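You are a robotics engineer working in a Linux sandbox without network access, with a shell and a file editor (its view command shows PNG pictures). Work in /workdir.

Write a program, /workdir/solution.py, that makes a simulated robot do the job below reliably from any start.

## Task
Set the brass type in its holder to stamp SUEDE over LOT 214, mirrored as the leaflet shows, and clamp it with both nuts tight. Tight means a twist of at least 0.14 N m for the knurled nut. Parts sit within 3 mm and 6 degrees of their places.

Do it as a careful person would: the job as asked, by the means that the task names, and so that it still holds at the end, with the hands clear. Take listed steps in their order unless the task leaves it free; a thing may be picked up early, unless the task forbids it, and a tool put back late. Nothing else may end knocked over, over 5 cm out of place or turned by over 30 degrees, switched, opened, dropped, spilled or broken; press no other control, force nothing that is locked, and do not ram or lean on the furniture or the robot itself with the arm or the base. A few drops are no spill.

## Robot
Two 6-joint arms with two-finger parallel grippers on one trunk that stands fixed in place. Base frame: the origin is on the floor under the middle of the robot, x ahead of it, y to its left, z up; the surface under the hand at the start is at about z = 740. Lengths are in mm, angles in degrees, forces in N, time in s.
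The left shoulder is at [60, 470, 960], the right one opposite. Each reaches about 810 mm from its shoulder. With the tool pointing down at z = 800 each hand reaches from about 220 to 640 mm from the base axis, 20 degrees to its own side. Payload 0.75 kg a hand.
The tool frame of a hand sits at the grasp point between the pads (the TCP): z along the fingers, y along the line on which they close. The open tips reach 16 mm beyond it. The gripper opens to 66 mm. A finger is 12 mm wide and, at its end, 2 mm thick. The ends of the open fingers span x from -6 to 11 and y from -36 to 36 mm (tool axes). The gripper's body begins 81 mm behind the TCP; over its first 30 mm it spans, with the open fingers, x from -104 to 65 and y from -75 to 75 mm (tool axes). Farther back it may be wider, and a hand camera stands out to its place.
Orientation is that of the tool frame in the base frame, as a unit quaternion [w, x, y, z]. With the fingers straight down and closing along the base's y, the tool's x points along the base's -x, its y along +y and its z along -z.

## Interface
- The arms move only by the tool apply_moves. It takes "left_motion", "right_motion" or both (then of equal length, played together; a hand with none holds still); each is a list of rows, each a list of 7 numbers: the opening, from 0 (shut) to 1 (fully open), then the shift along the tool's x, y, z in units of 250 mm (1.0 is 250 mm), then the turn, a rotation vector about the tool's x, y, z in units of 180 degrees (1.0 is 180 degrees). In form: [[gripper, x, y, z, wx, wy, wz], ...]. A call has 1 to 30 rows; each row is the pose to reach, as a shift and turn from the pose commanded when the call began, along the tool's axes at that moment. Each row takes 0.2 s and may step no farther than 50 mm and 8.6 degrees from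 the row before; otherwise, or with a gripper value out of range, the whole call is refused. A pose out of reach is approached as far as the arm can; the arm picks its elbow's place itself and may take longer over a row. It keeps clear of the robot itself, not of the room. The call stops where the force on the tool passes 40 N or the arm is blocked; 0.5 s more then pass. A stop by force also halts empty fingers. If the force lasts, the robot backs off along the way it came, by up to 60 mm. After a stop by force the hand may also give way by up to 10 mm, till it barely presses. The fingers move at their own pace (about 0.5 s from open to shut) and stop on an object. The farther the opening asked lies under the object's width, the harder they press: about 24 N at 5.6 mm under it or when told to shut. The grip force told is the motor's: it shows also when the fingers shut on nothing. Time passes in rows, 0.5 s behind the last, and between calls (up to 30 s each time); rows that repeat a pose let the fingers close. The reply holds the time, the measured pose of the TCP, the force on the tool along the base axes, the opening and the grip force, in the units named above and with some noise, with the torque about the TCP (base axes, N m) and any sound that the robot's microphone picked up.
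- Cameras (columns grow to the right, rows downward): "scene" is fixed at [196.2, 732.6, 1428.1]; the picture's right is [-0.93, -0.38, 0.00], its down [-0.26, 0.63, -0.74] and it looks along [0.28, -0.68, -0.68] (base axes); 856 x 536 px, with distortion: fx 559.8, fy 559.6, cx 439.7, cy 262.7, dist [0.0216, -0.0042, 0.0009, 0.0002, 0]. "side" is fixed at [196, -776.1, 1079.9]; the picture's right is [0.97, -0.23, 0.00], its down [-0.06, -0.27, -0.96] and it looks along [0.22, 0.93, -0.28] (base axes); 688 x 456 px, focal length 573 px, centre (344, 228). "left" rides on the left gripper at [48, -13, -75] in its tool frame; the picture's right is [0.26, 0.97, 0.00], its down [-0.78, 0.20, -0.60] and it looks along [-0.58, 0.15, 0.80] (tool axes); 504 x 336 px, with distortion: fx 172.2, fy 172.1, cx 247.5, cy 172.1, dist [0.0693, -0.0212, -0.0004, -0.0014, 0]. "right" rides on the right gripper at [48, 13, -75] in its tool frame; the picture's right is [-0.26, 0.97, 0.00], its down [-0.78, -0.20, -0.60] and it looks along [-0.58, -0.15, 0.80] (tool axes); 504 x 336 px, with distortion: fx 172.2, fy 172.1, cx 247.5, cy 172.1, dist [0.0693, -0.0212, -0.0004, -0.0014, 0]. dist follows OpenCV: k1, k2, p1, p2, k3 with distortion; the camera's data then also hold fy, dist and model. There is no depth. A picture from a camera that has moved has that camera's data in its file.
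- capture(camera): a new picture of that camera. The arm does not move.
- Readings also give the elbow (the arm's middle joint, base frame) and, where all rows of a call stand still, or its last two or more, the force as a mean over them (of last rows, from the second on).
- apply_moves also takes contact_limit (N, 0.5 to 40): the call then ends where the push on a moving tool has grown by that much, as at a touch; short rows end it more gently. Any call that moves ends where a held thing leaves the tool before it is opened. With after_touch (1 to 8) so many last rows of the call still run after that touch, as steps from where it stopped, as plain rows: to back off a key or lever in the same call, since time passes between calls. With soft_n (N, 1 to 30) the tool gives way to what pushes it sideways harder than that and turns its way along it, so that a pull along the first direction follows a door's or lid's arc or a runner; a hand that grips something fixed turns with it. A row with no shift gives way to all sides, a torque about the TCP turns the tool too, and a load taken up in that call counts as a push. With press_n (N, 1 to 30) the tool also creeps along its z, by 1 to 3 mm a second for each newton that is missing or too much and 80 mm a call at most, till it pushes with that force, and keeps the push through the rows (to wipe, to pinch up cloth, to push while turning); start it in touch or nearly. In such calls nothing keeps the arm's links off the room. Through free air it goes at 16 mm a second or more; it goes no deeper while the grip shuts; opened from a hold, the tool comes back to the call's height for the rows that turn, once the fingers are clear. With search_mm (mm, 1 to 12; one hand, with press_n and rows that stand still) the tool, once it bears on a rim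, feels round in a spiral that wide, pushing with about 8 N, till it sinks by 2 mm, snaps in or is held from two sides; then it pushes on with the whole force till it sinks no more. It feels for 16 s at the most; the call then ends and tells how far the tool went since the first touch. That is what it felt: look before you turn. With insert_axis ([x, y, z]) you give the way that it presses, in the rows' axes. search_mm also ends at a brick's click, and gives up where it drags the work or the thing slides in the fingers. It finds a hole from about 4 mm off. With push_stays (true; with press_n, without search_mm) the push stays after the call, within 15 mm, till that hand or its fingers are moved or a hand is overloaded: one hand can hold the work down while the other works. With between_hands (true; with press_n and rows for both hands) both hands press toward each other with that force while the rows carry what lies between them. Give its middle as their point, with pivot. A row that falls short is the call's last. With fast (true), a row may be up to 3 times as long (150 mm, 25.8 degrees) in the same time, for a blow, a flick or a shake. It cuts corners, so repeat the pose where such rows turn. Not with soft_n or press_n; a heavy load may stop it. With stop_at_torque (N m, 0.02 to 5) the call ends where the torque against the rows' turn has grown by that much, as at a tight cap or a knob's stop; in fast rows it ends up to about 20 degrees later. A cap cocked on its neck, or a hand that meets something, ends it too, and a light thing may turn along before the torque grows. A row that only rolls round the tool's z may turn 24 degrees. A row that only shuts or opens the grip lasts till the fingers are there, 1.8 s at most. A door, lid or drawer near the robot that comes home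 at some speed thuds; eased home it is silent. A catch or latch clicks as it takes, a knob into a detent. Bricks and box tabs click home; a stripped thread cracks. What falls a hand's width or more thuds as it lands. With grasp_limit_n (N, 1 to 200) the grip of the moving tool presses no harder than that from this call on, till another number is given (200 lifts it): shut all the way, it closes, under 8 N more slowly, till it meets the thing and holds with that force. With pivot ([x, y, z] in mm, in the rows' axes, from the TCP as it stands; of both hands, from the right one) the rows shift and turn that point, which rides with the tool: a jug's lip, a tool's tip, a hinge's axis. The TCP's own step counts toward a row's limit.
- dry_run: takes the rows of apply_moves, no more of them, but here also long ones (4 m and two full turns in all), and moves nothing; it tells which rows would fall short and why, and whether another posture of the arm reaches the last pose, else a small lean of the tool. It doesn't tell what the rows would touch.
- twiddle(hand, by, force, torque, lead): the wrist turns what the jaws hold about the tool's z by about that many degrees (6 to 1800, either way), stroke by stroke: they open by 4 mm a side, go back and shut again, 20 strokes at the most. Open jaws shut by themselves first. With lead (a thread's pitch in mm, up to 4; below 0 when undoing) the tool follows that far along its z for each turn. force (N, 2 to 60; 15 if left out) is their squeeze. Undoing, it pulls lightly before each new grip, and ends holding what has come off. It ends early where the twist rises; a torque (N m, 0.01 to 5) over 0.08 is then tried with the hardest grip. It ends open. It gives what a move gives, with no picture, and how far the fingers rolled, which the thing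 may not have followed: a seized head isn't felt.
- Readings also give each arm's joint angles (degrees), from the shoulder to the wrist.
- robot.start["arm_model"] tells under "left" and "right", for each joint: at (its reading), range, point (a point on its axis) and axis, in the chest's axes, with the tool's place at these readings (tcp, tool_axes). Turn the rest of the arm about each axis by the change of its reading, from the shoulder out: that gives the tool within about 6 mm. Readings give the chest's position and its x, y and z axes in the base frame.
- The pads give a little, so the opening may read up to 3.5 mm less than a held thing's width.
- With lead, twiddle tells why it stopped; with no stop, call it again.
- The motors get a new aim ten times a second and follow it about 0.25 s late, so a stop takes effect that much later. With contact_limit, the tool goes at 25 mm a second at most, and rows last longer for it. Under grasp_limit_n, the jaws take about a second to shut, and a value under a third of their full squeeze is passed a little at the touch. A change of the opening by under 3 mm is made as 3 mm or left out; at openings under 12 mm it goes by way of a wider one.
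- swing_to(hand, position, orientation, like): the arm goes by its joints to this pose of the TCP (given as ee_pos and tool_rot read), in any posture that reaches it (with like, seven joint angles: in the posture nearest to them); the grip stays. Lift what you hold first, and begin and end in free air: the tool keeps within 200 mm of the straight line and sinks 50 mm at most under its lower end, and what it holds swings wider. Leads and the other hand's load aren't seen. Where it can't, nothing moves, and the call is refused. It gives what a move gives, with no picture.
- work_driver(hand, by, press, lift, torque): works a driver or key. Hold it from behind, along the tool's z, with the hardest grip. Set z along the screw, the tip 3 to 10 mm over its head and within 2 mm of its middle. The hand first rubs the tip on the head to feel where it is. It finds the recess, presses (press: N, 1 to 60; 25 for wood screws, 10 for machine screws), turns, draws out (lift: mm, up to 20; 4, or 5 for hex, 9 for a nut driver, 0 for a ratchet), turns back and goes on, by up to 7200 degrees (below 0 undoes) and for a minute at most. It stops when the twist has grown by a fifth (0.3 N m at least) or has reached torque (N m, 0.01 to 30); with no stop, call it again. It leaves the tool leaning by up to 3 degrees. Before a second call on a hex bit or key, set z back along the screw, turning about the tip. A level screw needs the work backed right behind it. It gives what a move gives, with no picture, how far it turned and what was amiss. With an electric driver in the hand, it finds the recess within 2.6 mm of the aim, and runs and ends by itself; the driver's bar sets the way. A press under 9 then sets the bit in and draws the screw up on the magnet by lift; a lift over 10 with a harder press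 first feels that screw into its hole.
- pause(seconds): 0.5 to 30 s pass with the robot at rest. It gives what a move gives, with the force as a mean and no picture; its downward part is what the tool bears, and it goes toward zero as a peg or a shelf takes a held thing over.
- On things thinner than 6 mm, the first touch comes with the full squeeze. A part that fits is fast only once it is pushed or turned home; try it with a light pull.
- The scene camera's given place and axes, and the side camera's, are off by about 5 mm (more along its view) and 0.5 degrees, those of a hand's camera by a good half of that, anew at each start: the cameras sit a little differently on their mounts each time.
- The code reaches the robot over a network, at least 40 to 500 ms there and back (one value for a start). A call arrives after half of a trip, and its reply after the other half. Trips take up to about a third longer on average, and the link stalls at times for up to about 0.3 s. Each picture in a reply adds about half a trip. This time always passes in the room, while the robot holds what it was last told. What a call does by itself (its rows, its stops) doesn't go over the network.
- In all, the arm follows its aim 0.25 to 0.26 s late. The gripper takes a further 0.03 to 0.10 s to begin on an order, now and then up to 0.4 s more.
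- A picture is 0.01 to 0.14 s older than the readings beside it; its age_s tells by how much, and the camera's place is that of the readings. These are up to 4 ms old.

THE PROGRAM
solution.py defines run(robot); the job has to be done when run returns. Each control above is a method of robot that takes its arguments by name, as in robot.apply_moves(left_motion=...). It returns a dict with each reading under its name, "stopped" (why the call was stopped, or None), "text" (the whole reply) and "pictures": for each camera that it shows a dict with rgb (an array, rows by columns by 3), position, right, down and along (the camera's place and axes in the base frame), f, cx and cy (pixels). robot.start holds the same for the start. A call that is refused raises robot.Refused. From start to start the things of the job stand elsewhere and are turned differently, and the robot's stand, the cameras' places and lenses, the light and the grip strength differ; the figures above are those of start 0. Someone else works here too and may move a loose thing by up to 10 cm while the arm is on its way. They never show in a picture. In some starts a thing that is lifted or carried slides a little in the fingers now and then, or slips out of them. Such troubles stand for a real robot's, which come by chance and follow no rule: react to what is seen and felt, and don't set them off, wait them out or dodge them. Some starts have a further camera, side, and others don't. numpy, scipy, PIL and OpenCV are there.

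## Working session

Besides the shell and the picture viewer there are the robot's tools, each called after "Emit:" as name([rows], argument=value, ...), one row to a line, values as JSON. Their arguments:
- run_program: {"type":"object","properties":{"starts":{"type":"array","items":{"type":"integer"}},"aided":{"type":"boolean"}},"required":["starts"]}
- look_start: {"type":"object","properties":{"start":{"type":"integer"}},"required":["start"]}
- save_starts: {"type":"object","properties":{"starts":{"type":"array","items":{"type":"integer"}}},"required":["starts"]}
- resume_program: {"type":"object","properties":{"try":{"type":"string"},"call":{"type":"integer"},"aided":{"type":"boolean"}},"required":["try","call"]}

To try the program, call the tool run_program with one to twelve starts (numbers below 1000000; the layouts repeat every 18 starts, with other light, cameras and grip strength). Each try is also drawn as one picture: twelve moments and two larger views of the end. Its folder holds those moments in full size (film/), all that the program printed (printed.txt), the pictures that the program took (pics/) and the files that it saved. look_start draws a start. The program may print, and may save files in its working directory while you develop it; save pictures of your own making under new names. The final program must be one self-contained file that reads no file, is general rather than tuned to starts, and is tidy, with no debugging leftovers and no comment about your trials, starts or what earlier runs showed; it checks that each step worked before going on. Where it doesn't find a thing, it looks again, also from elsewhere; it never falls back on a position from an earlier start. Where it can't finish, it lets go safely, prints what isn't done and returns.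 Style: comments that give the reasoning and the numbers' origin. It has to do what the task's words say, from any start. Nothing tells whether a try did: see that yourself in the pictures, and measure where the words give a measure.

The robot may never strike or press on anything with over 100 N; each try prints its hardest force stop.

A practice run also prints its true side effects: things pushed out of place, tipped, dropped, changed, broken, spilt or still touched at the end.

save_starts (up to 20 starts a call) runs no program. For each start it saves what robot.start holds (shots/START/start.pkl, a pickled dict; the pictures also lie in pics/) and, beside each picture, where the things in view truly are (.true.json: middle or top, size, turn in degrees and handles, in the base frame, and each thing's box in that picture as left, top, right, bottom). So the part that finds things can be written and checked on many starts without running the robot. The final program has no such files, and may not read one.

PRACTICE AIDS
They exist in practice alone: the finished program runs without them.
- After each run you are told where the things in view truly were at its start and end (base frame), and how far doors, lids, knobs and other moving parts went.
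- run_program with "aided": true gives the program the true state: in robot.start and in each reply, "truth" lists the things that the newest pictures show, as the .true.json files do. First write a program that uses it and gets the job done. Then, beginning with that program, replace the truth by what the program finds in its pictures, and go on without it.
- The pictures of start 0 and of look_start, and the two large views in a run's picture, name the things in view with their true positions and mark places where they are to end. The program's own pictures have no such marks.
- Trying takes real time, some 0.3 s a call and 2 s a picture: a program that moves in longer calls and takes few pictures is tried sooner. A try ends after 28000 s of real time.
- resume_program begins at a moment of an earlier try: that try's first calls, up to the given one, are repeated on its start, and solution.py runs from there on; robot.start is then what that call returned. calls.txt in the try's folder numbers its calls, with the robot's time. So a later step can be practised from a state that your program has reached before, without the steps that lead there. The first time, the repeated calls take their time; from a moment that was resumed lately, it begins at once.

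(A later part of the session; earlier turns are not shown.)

```bash
cd /workdir && cat src/0*.py src/10_util.py src/20_camera.py src/25_hand.py src/30_arm.py
```

```text
import copy
import functools
import itertools
from typing import NamedTuple

import cv2
import numpy as np
from scipy import ndimage
from scipy.spatial import ConvexHull
from scipy.spatial.transform import Rotation

rad, deg, norm = np.radians, np.degrees, np.linalg.norm
X, Y, Z = np.eye(3)
DOWN = np.diag([-1.0, 1.0, -1.0])   # fingers down, closing along y
MAT_Z = 740.0                       # the mat's top defines the height of all that is measured


class Trouble(Exception):
    """A step did not work out; the caller looks again and tries another way."""


class Lost(Trouble):
    """A thing is not where it was thought to be."""

    def __init__(self, thing):
        super().__init__(f"the {thing.name} is not where it was expected")
        self.thing = thing


# ---------------------------------------------------------------- poses (4 x 4 matrices, mm)

def turn(vector):
    return cv2.Rodrigues(np.asarray(vector, float))[0]


def turn_of(R):
    return Rotation.from_matrix(R).as_rotvec()


def about(axis, degrees):
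    return turn(np.asarray(axis, float) * rad(degrees))


def pose(p=(0, 0, 0), R=None):
    T = np.eye(4)
    T[:3, 3] = p
    if R is not None:
        T[:3, :3] = R
    return T


def inv(T):
    return pose(-T[:3, :3].T @ T[:3, 3], T[:3, :3].T)


def apply(T, points):
    return np.asarray(points, float) @ T[:3, :3].T + T[:3, 3]


def shifted(T, by):
    return pose(T[:3, 3] + by, T[:3, :3])


def between(A, B, share):
    R = turn(turn_of(B[:3, :3] @ A[:3, :3].T) * share) @ A[:3, :3]
    return pose(A[:3, 3] + share * (B[:3, 3] - A[:3, 3]), R)


def angle(A, B):
    """Degrees between the orientations of two poses."""
    return deg(np.arccos(np.clip((np.sum(A[:3, :3] * B[:3, :3]) - 1) / 2, -1, 1)))


def tilt(T):
    return deg(np.arccos(np.clip(T[2, 2], -1, 1)))


def yaw(T):
    return deg(np.arctan2(T[1, 0] - T[0, 1], T[0, 0] + T[1, 1]))


def unit(v):
    return v / np.maximum(norm(v, axis=-1, keepdims=True), 1e-9)


def wrap(value, period):
    return (value + period / 2) % period - period / 2


def nearest_rotation(M):
    u, _, v = np.linalg.svd(M)
    return u @ v


# ---------------------------------------------------------------- pictures

MAT_COLOUR = np.array([0.82, 1.0, 1.23])    # the blue mat's r : g : b under neutral light


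def white_balance(rgb):
    """Gains that give the mat, the one large blue thing in view, its neutral colour."""
    c = cv2.GaussianBlur(rgb, (0, 0), 1.5).reshape(-1, 3) + 1.0
    c = c[(c[:, 2] > 1.08 * c[:, 0]) & (c[:, 2] > 1.03 * c[:, 1]) & (c[:, 2] > 50)]
    if len(c) < 500:
        return np.ones(3)
    blueness = c[:, 2] / c[:, 0]
    c = c[blueness > np.percentile(blueness, 40)]
    return MAT_COLOUR / np.median(c / c[:, 1:2], axis=0)


def is_mat(rgb):
    r, g, b = cv2.split(cv2.GaussianBlur(rgb, (0, 0), 1.5) + 4)
    return (b > 1.22 * r) & (b > 1.09 * g) & (g > 1.08 * r) & (b > 35) & (b < 1.55 * g)


def ramp(value, none, full):
    return np.clip((value - none) / (full - none), 0, 1)


def colour_classes(rgb):
    """How much each pixel looks like each material (0 to 1); brightness counts from the mat's."""
    mat = is_mat(rgb)
    r, g, b = cv2.split(cv2.GaussianBlur(rgb, (0, 0), 0.6) + 6)
    light = r + g + b
    light /= np.median(light[mat]) if mat.sum() > 500 else 330
    yellow, tint = (g - b) / g, abs(b - r) / g
    gold = ramp(yellow, 0.3, 0.42) * ramp(r / g, 0.85, 0.95) * ramp(r / g, 1.7, 1.5)
    classes = dict(
        mat=mat, gold=gold, red=ramp(r / g, 1.5, 1.9), blue=ramp(b / g, 1.33, 1.45),
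        brass=np.maximum(gold, ramp(light, 0.9, 0.7) * ramp(b / r, 1.15, 1.0)),
        black=ramp(light, 0.85, 0.6) * ramp(tint, 0.4, 0.25) * ramp(yellow, 0.2, 0.1),
        grey=ramp(light, 0.8, 1.1) * ramp(tint, 0.28, 0.16),
        wood=ramp(light, 0.9, 1.2) * ramp(yellow, 0.08, 0.14) * ramp(r / g, 1.03, 1.08))
    return {name: (255 * share).astype(np.uint8) for name, share in classes.items()}


def sample(image, uv):
    """The image's values at pixel positions of any shape (..., 2)."""
    flat = uv.reshape(-1, 2).astype(np.float32)
    grid = np.resize(flat, (len(flat) // 1024 + 1, 1024, 2))    # remap limits the side lengths
    out = cv2.remap(image, grid, None, cv2.INTER_LINEAR, borderMode=cv2.BORDER_REPLICATE)
    return out.reshape(-1, *image.shape[2:])[:len(flat)].reshape(uv.shape[:-1] + image.shape[2:])


class View:
    """A colour-balanced picture with the pose T of its camera."""

    def __init__(self, picture, gains):
        self.rgb = (picture["rgb"] * gains).astype(np.float32)
        self.tone = np.sqrt(self.rgb)                               # evens out dark and bright edges
        self.classes = colour_classes(self.rgb)
        axes = np.array([picture["right"], picture["down"], picture["along"]], float).T
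        self.T = pose(picture["position"], nearest_rotation(axes))
        self.f = np.array([picture["f"], picture.get("fy", picture["f"])], float)
        self.c = np.array([picture["cx"], picture["cy"]]) - 0.5     # to array indices
        self.dist = np.array(picture.get("dist", np.zeros(5)), float)
        self.clear = np.ones(self.rgb.shape[:2], np.float32)        # 0 where the fingers are

    @property
    def eye(self):
        return self.T[:3, 3]

    def pixels(self, points):
        c = (np.asarray(points, float) - self.eye) @ self.T[:3, :3]
        z = np.maximum(c[..., 2], 1e-3)
        x, y = np.clip(c[..., 0] / z, -20, 20), np.clip(c[..., 1] / z, -20, 20)
        r2 = np.minimum(x * x + y * y, 3.4)     # the lens model folds back beyond the corners
        k1, k2, p1, p2, k3 = self.dist
        g = 1 + r2 * (k1 + r2 * (k2 + r2 * k3))
        u = x * g + 2 * p1 * x * y + p2 * (r2 + 2 * x * x)
        v = y * g + 2 * p2 * x * y + p1 * (r2 + 2 * y * y)
        return np.stack([u, v], -1) * self.f + self.c

    def rays(self, uv):
        """Directions of sight in the camera's own axes."""
        K = np.array([[self.f[0], 0, self.c[0]], [0, self.f[1], self.c[1]], [0, 0, 1]])
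        xy = cv2.undistortPointsIter(np.asarray(uv, float).reshape(-1, 1, 2), K, self.dist,
                                     None, None, (cv2.TERM_CRITERIA_COUNT, 20, 0))
        return np.c_[xy[:, 0], np.ones(len(xy))]

    def sees(self, uv):
        height, width = self.clear.shape
        inside = (uv > 2).all(-1) & (uv[..., 0] < width - 3) & (uv[..., 1] < height - 3)
        return inside & (sample(self.clear, uv) > 0.99)

    def without(self, solids):
        """The same view, less what the convex solids (each given by its corners) cover."""
        hidden = np.zeros(self.clear.shape, np.uint8)
        for corners in solids:
            corners = corners[(corners - self.eye) @ self.T[:3, 2] > 4]
            if len(corners) > 2:
                cv2.fillConvexPoly(hidden, cv2.convexHull(self.pixels(corners).astype(np.int32)), 1)
        view = copy.copy(self)
        view.clear = self.clear * (1 - cv2.dilate(hidden, np.ones((3, 3))))
        return view


def grid_ridges(view):
    """Sub-pixel points on the mat's light lines: position, normal and strength."""
    grey = np.log(view.rgb @ np.float32([0.4, 0.4, 0.2]) + 8)
    x, sigma = np.arange(-5.0, 6), 1.15
    bell = np.exp(-x * x / 2 / sigma ** 2)
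    bell /= bell.sum()
    second = (x * x / sigma ** 4 - 1 / sigma ** 2) * bell
    kernels = bell, x / sigma ** 2 * bell, second - second.sum() * bell
    gx, gy, gxx, gyy, gxy = (cv2.sepFilter2D(grey, -1, kernels[i], kernels[j])
                             for i, j in ((1, 0), (0, 1), (2, 0), (0, 2), (1, 1)))
    mean, spread = (gxx + gyy) / 2, np.hypot((gxx - gyy) / 2, gxy)
    strength = np.maximum(spread - mean, 1e-6)
    keep = ndimage.minimum_filter(is_mat(view.rgb) & (view.clear > 0), 5, mode="constant")
    a = 0.5 * np.arctan2(cv2.GaussianBlur(-2 * gxy * strength * keep, (0, 0), 1.2),
                         cv2.GaussianBlur((gyy - gxx) * strength * keep, (0, 0), 1.2))
    normal = np.stack([np.cos(a), np.sin(a)], -1)
    offset = normal * ((gx * normal[..., 0] + gy * normal[..., 1]) / strength)[..., None]
    keep &= (strength > 0.012) & (abs(offset) < 0.6).all(-1) & (abs(mean + spread) < 0.4 * strength)
    return np.argwhere(keep)[:, ::-1] + offset[keep], normal[keep], strength[keep]


def locate_on_grid(view, rough):
    """The camera's true pose from the mat's 10 mm grid, or None.

    Every fifth line is bolder, so x and y are known modulo 50 mm. With `rough`, view.T may be
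    off by several degrees and 15 mm; else by about a degree and 3 mm.
    """
    uv, normal, strength = grid_ridges(view)
    if len(uv) < 400:
        return None
    R, height = view.T[:3, :3], view.eye[2] - MAT_Z
    ray = view.rays(uv)
    keep = (unit(ray) @ R[2] < -0.45) & (norm(ray[:, :2], axis=1) < 1.5)
    if keep.sum() < 400:
        return None
    uv, normal, strength, ray = uv[keep], normal[keep], strength[keep], ray[keep]
    across = view.rays(uv + normal)
    plane = unit(np.cross(ray, view.rays(uv + normal[:, ::-1] * [-1, 1])))

    # Each line lies along x or y, which gives a first orientation and tells the two apart.
    for _ in range(25 if rough else 1):
        n = plane @ R.T
        along = (abs(n[:, 1]) < abs(n[:, 0])).astype(int)
        skew = n[np.arange(len(n)), along]
        if rough:
            J, w = np.cross(n, np.eye(3)[along]), strength ** 2 / (1 + (skew / 0.2) ** 2) ** 2
            R = turn(-np.linalg.solve((J.T * w) @ J + 1e-9 * np.eye(3), J.T @ (w * skew))) @ R
    axis, rows, straight = 1 - along, np.arange(len(uv)), abs(skew) < 0.25

    # Height and phase are the strongest 10 mm period in the patch that shows both families best.
    d = ray @ R.T
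    slope, ground = d[rows, axis] / -d[:, 2], d[:, :2] / -d[:, 2:] * height
    w = straight * strength * unit(d)[:, 2] ** 2
    seeds = ground[::25]
    support = [np.exp(-((seeds[:, None] - ground[axis == a]) ** 2).sum(2) / 2450) @ w[axis == a]
               for a in (0, 1)]
    distance = norm(ground - seeds[np.argmax(np.minimum(*support))], axis=1)
    w = w * np.exp(-distance ** 2 / 3200)
    heights = height + np.linspace(-1, 1, 101) * (25 if rough else 5)
    waves = np.array([np.exp(0.2j * np.pi * np.outer(heights, slope[axis == a])) @ w[axis == a]
                      for a in (0, 1)])
    best = np.argmax(abs(waves).sum(0))
    eye = np.r_[-np.angle(waves[:, best]) * 5 / np.pi, heights[best]]

    # Gauss-Newton on the distances to the nearest lines, growing outward from that patch.
    for radius, scale in ((40, 2), (40, 1.5), (50, 1), (65, 1), (80, 0.8), (100, 0.8), (130, 0.7),
                          (170, 0.6), (250, 0.5), (400, 0.5), (400, 0.4), (400, 0.4)):
        d, d_across = ray @ R.T, across @ R.T
        slope = d[rows, axis] / -d[:, 2]
        mm_per_px = abs(eye[2] * (d_across[rows, axis] / -d_across[:, 2] - slope)) + 1e-6
        place = eye[axis] + eye[2] * slope
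        line = np.round(place / 10)
        miss = (place - 10 * line) / mm_per_px
        gradient = (np.eye(3)[axis] + slope[:, None] * Z) * eye[2] / -d[:, 2:]
        J = np.c_[axis == 0, axis == 1, slope, np.cross(d, gradient)] / mm_per_px[:, None]
        usable = straight & (mm_per_px < 2)
        w = usable * (distance < radius) * np.minimum(strength / np.median(strength), 2)
        w = w / (1 + (miss / scale) ** 2) ** 2
        H = (J.T * w) @ J + np.diag([1e-3] * 3 + [1e3] * 3)
        step = -np.linalg.solve(H, J.T @ (w * miss))
        eye, R = eye + step[:3], turn(step[3:]) @ R
    fits = usable & (abs(miss) < 0.5)
    if (fits.sum() < 400 or strength[fits].sum() < 0.8 * strength[usable].sum()
            or 0.3 * np.sqrt(np.diag(np.linalg.inv(H))[:3]).max() > 0.3):
        return None
    if not rough:
        return pose(np.r_[view.eye[:2] + wrap(eye[:2] - view.eye[:2], 10), MAT_Z + eye[2]], R)
    for a in (0, 1):
        groups = [strength[fits & (axis == a) & (line % 5 == k)] for k in range(5)]
        bold = np.array([g.mean() if len(g) > 10 else 0 for g in groups])
        if bold.min() == 0 or bold.max() < 1.15 * np.sort(bold)[-2]:
            return None
        eye[a] -= 10 * np.argmax(bold)
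    return pose(eye + MAT_Z * Z, R)



# ---------------------------------------------------------------- the hand's shape

TIP = 16.0          # the fingertips lie this far beyond the TCP
PAD_X = 2.0         # and the middle of their 10 mm width this far along the tool's x


def finger_points(gap, heights, across=4):
    """Points on both fingers (side, height over the tip, ...), as the hand cameras show them.

    A finger is a wedge that grows wider and thicker from its tip; its inner face leans outward.
    """
    d = np.asarray(heights, float)[:, None, None]
    x = PAD_X + np.linspace(-1, 1, across)[:, None] * (5.3 + 0.29 * d)
    y = gap / 2 + np.concatenate([0.075 * d, np.minimum(2 + 0.42 * d, 31)], -1)
    points = np.stack(np.broadcast_arrays(x, y, TIP - d), -1).reshape(len(d), -1, 3)
    return np.array([points, points * [1, -1, 1]])


def finger_solids(tool, gap):
    slices = apply(tool, finger_points(gap, np.r_[-0.7, 4:82:4], 6))
    return [np.vstack(pair) for finger in slices for pair in zip(finger, finger[1:])]


def box_points(x0, x1, y0, y1, z0, z1, spacing=14):
    """Points on a box's lower face and up its corners."""
    x, y, z = (np.linspace(a, b, int((b - a) / spacing) + 2) for a, b in ((x0, x1), (y0, y1), (z0, z1)))
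    return np.array([p for p in itertools.product(x, y, z)
                     if p[2] == z1 or (p[0] in (x0, x1) and p[1] in (y0, y1))])


# Rail, motor, camera and wrist, as the other hand's camera shows them.
PALM = np.vstack([box_points(-40, 28, -80, 80, -112, -67), box_points(-106, -38, -28, 28, -135, -81),
                  box_points(26, 65, -28, 28, -95, -60), box_points(-40, 40, -40, 40, -230, -112, 40)])


def hand_points(gap):
    """Points on the hand, and how much more room than the fingertips each should be given."""
    fingers = finger_points(gap, [0, 2, 4, 6, 8, 10, 12, 15, 18, 22, 27, 33, 40, 48, 58, 70]).reshape(-1, 3)
    points = np.vstack([fingers, PALM])
    return points, np.clip((-10 - points[:, 2]) / 10, 0, 6)

# ---------------------------------------------------------------- the arm

# From arm_model: upper arm (300 mm long, cranked by 59.55), forearm, wrist to TCP.
UPPER, CRANK, FOREARM, HAND = 305.85, np.arctan2(59.55, 300), 300.0, 199.8
# Joints: heading, shoulder, elbow, forearm roll, wrist pitch, wrist roll. These limits stay
# inside the real ones, and off the stretched elbow and the straight wrist.
LOWEST, HIGHEST = rad([-150, -40, 29, -100, 14, -168]), rad([150, 67.5, 165, 100, 120, 168])
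OPEN = 66.0


def joint_frames(shoulder, q):
    """Tool pose, and each joint's axis and a point on it."""
    heading = turn(Z * q[0])
    elbow = shoulder + heading @ [np.sin(q[1] + CRANK), 0, np.cos(q[1] + CRANK)] * UPPER
    fore = heading @ turn(Y * (q[1] + q[2] - np.pi / 2))
    wrist = elbow + fore[:, 0] * FOREARM
    hand = fore @ turn(X * q[3]) @ turn(Y * q[4])
    R = (hand @ turn(X * q[5]))[:, ::-1] * [-1, 1, 1]
    axes = np.array([Z, heading[:, 1], heading[:, 1], fore[:, 0], hand[:, 1], hand[:, 0]])
    points = np.array([shoulder, shoulder, elbow, wrist, wrist, wrist])
    return pose(wrist + hand[:, 0] * HAND, R), axes, points


def solve_joints(shoulder, T):
    """Elbow-up joint angles for tool poses (..., 4, 4); NaN where out of reach."""
    R = T[..., :3, :3]
    wrist = T[..., :3, 3] - R[..., 2] * HAND - shoulder
    out, span = norm(wrist[..., :2], axis=-1), norm(wrist, axis=-1)
    cosine = (UPPER ** 2 + span ** 2 - FOREARM ** 2) / (2 * UPPER * span)
    upper = np.arctan2(out, wrist[..., 2]) - np.arccos(np.where(cosine < 1, cosine, np.nan))
    fore = np.arctan2(out - UPPER * np.sin(upper), wrist[..., 2] - UPPER * np.cos(upper))
    heading = np.arctan2(wrist[..., 1], wrist[..., 0])
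    c, s = np.cos(heading), np.sin(heading)
    ahead = np.stack([c * np.sin(fore), s * np.sin(fore), np.cos(fore)], -1)
    side = np.stack([-s, c, 0 * c], -1)
    M = np.stack([ahead, side, np.cross(ahead, side)], -2) @ R
    return np.stack([heading, upper - CRANK, fore - upper + CRANK,
                     np.arctan2(M[..., 1, 2], -M[..., 2, 2]), np.arccos(M[..., 0, 2].clip(-1, 1)),
                     np.arctan2(M[..., 0, 1], -M[..., 0, 0])], -1)


def weight_torques(q):
    """Rough gravity torque on each joint (N m), for links of 0.8, 0.7 and 0.9 kg."""
    q1, q2, q3, q4 = (q[..., j] for j in range(1, 5))
    level, steep = np.sin(q1 + q2), -np.cos(q1 + q2)
    hand = 0.79 * (level * np.cos(q4) - steep * np.cos(q3) * np.sin(q4))
    elbow = 3.68 * level + hand
    return np.stack([0 * q1, 6.0 * np.sin(q1 + CRANK) + elbow, elbow,
                     -0.79 * level * np.sin(q3) * np.sin(q4),
                     0.79 * (level * np.cos(q3) * np.cos(q4) - steep * np.sin(q4)), 0 * q1], -1)


class Arm:
    """One arm with its camera. Poses are true ones, in the frame of the mat's grid.

    The readings differ from the truth by joint offsets, wrist sag, the camera's seat and the
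    grid's phase; all are fitted to the camera poses that the grid gives.
    """

    # Unknowns and their expected sizes: 6 joint offsets, wrist sag (per N m), the camera's
    # turn and shift on its seat, the shoulder's shift against the grid.
    SPREAD = np.r_[rad([0.7, 0.5, 0.5, 3, 3, 3, 0.1, 0.3, 0.3, 0.3]), 3.5, 3.5, 3.5, 30, 30, 1.5]
    TYPICAL = np.r_[np.zeros(6), rad(-0.2), np.zeros(9)]

    def __init__(self, robot, name):
        self.robot, self.name = robot, name
        self.side = 1.0 if name == "left" else -1.0
        start = robot.start
        model, chest = start["arm_model"][name], np.array(start["chest position"], float)
        self.shoulder = np.round(chest) + model["point"][1]
        self.gains = white_balance(start["pictures"][name]["rgb"])
        # The camera's nominal seat, as the robot's description gives it.
        right, along = [0.2561 * self.side, 0.9667, 0], [-0.5768, 0.153 * self.side, 0.8024]
        self.seat = pose([48.1, -12.8 * self.side, -74.2],
                         nearest_rotation(np.array([right, np.cross(along, right), along]).T))
        self.fit, self.sightings = self.TYPICAL.copy(), []
        self.drift = np.zeros(3)        # what the last close picture left unexplained
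        self.bias = np.zeros((2, 6))    # learnt corrections of the friction band's two edges
        self.opening = OPEN
        self.take(start)
        self.command = self.nominal(self.q - self.band(self.q).mean(0))

    # ---- kinematics and calibration

    def nominal(self, q):
        return joint_frames(self.shoulder, q)[0]

    def joint_errors(self, q):
        return self.fit[:6] + self.fit[6] * weight_torques(q) * [0, 0, 0, 1, 1, 0]

    def tool_at(self, q):
        return shifted(self.nominal(q + self.joint_errors(q)), self.fit[13:] + self.drift)

    @property
    def tool(self):
        return self.tool_at(self.q)

    @property
    def camera(self):
        """The camera's true pose in the tool frame."""
        return pose(self.seat[:3, 3] + self.fit[10:13], turn(self.fit[7:10]) @ self.seat[:3, :3])

    def joints_for(self, T):
        q = solve_joints(self.shoulder + self.fit[13:] + self.drift, T)
        return q - self.joint_errors(q)

    def slack(self, T):
        """Degrees left to the nearest joint limit at tool poses T; negative if out of reach."""
        q = self.joints_for(T)
        return np.nan_to_num(deg(np.minimum(q - LOWEST, HIGHEST - q).min(-1)), nan=-99)

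    def calibrate(self):
        """Robust least squares over the sightings, to about 0.3 mm and 0.1 degrees each."""
        self.drift = np.zeros(3)
        precision = np.r_[np.full(3, 1 / 0.3), np.full(3, 1 / rad(0.1))]
        for scale in (1e3, 10, 4, 3) if len(self.sightings) < 12 else (3,):
            H, g = np.diag(self.SPREAD ** -2), (self.TYPICAL - self.fit) / self.SPREAD ** 2
            for q, seen in self.sightings[-40:]:
                T, axes, points = joint_frames(self.shoulder + self.fit[13:], q + self.joint_errors(q))
                C, J = T @ self.camera, np.zeros((6, 16))
                J[:, :6] = np.c_[np.cross(axes, C[:3, 3] - points), axes].T
                J[:, 6] = J[:, 3:5] @ weight_torques(q)[3:5]
                J[3:, 7:10] = J[:3, 10:13] = T[:3, :3]
                J[:3, 13:] = np.eye(3)
                miss = np.r_[wrap(seen[:3, 3] - C[:3, 3], 50), turn_of(seen[:3, :3] @ C[:3, :3].T)]
                J, miss = J * precision[:, None], miss * precision
                w = 1 / (1 + miss @ miss / 6 / scale ** 2)
                H, g = H + w * J.T @ J, g + w * J.T @ miss
            self.fit = self.fit + np.linalg.solve(H, g)

    def look(self):
        """Takes a picture, locates it on the grid if it can, and learns from that."""
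        view = View(self.robot.capture(camera=self.name)["pictures"][self.name], self.gains)
        self.q = solve_joints(self.shoulder, view.T @ inv(self.seat))
        view.q, view.arm = self.q, self
        view.T = self.tool @ self.camera
        view = view.without(finger_solids(self.tool, self.gap))
        rough = len(self.sightings) < 6
        view.located = locate_on_grid(view, rough)
        if view.located is not None:
            self.sightings.append((self.q, view.located))
            self.calibrate()
        self.place(view)
        self.drift = self.drift + (view.T @ inv(self.camera) - self.tool)[:3, 3]
        return view

    def place(self, view):
        """Gives the view its best known pose."""
        view.T = self.tool_at(view.q) @ self.camera
        if view.located is not None:
            view.T = pose(view.eye + wrap(view.located[:3, 3] - view.eye, 50), view.located[:3, :3])

    # ---- readings

    def take(self, reply):
        """Joint angles come in steps of 0.1 degrees; the finer TCP reading sharpens them."""
        self.reply = reply
        self.gap = reply[self.name + "_finger_gap"]
        q = rad(np.delete(reply[self.name + "_joint angles"], 2)) * np.where(
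            [1, 0, 0, 1, 0, 1], -self.side, 1)
        T, axes, points = joint_frames(self.shoulder, q)
        w, x, y, z = reply[self.name + "_tool_rot"]
        miss = np.r_[reply[self.name + "_ee_pos"] - T[:3, 3],
                     turn_of(Rotation.from_quat([x, y, z, w]).as_matrix() @ T[:3, :3].T)]
        precision = np.r_[np.full(3, rad(0.04) / 0.05), np.ones(3)]
        J = np.c_[np.cross(axes, T[:3, 3] - points), axes].T * precision[:, None]
        self.q = q + np.linalg.solve(J.T @ J + np.eye(6), J.T @ (miss * precision))

    # ---- motion

    def band(self, q):
        """Where each joint rests against its aim after rising and after falling.

        Friction and sag both grow with the load; the figures (degrees, and degrees per N m)
        are a line fit to the readings after free moves.
        """
        load = weight_torques(q)
        return self.bias + rad([[-0.17, -0.51, -0.57, -0.11, -0.17, -0.2]
                                + load * [0, 0.11, 0.18, 0.65, 0.4, 0],
                                [0.15, 0.51, 0.36, 0.14, 0.2, 0.14]
                                + load * [0, 0.28, 0.11, 0.65, 0.4, 0]])

    def aim_for(self, q, way):
        """The command that brings the joints to q, `way` being +1, -1 or 0 (at ease) for each."""
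        low, high = self.band(q)
        return self.nominal(q - (low + high) / 2 + way * (high - low) / 2)

    def send(self, commands, opening=None, hold=0, **options):
        """Plays commanded poses as rows, splitting those that step too far."""
        if opening is not None:
            self.opening = float(np.clip(opening, 0, OPEN))
        rows, last = [], self.command
        for T in commands:
            parts = int(max(norm(T[:3, 3] - last[:3, 3]) / 48, angle(T, last) / 8.2)) + 1
            rows += [between(last, T, (k + 1) / parts) for k in range(parts)]
            last = T
        rows += [last] * hold
        for first in range(0, len(rows), 30):
            steps = [inv(self.command) @ T for T in rows[first:first + 30]]
            motion = np.round([[self.opening / OPEN, *T[:3, 3] / 250, *turn_of(T[:3, :3]) / np.pi]
                               for T in steps], 4)
            self.take(self.robot.apply_moves(**{self.name + "_motion": motion.tolist()}, **options))
            self.command = self.command @ pose(motion[-1, 1:4] * 250, turn(motion[-1, 4:] * np.pi))
            if self.reply["stopped"]:
                self.forget_command()
                raise Trouble(f"the {self.name} arm was stopped: {self.reply['stopped']}")

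    def forget_command(self):
        """The command is not told after a stop, so take it to be where the arm is at ease."""
        self.command = self.aim_for(self.q, 0)

    def follow(self, path, opening=None, ease=True, free=True, **options):
        """Goes through joint positions, one a row, leading each joint by its friction.

        With `ease` the aim ends in the middle of the friction band, where nothing creeps.
        """
        path = np.vstack([self.q, path])
        ways = np.clip(np.diff(path, axis=0) / rad(0.04), -1, 1)
        commands = [self.aim_for(q, way) for q, way in zip(path, [ways[0], *ways])]
        if ease:
            commands += [commands[-1], commands[-1], self.aim_for(path[-1], 0)]
        self.send(commands, opening, **options)
        if free:
            self.learn(self.q - path[-1], ways[-1] * (abs(path[-1] - path[0]) > rad(0.3)))

    def learn(self, miss, way):
        """Shifts the band toward what was seen: mostly the edge in use, the other one less."""
        miss = np.clip(miss, -rad(1), rad(1)) * abs(way)
        self.bias += miss * np.where([way > 0, way < 0], 0.35, 0.2)

    def swing_path(self, start, end):
        """A straight line in joint space, at up to 35 mm and 7 degrees a row."""
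        way = norm((self.tool_at(start) - self.tool_at(end))[:3, 3])
        rows = int(max(way / 35, deg(abs(end - start)).max() / 7)) + 1
        return start + np.outer(np.r_[np.arange(1, rows) / rows, 1 - 0.2 / rows, 1], end - start)

    def line_path(self, start, end, step):
        """A straight line between tool poses, at `step` mm a row; NaN where out of reach."""
        rows = int(max(norm((end - start)[:3, 3]) / step, angle(start, end) / 5)) + 1
        return self.joints_for(np.array([between(start, end, (k + 1) / rows) for k in range(rows)]))

    def swing(self, q, opening=None, **options):
        self.follow(self.swing_path(self.q, q), opening, **options)

    def line(self, T, opening=None, step=12.0, **options):
        path = self.line_path(self.tool, T, step)
        if np.isnan(path).any():
            raise Trouble("a straight move leaves the arm's reach")
        self.follow(path, opening, **options)

    def settle(self, T, within=0.6, axes=(0, 1, 2)):
        """Repeats a short move until the readings agree with it."""
        for _ in range(3):
            if norm((self.tool - T)[list(axes), 3]) < within and angle(self.tool, T) < 0.6:
                return
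            self.line(T)

    def grip(self, opening):
        self.send([], opening, hold=4)

    def resync(self):
        """In free air: an absolute move, after which the commanded pose is known again."""
        self.bias[:] = 0
        T = self.aim_for(self.q, 0)
        x, y, z, w = Rotation.from_matrix(T[:3, :3]).as_quat().tolist()
        self.take(self.robot.swing_to(hand=self.name, position=T[:3, 3].tolist(),
                                      orientation=[w, x, y, z],
                                      like=self.reply[self.name + "_joint angles"]))
        self.command = T
cat: 'src/0*.py': No such file or directory
```

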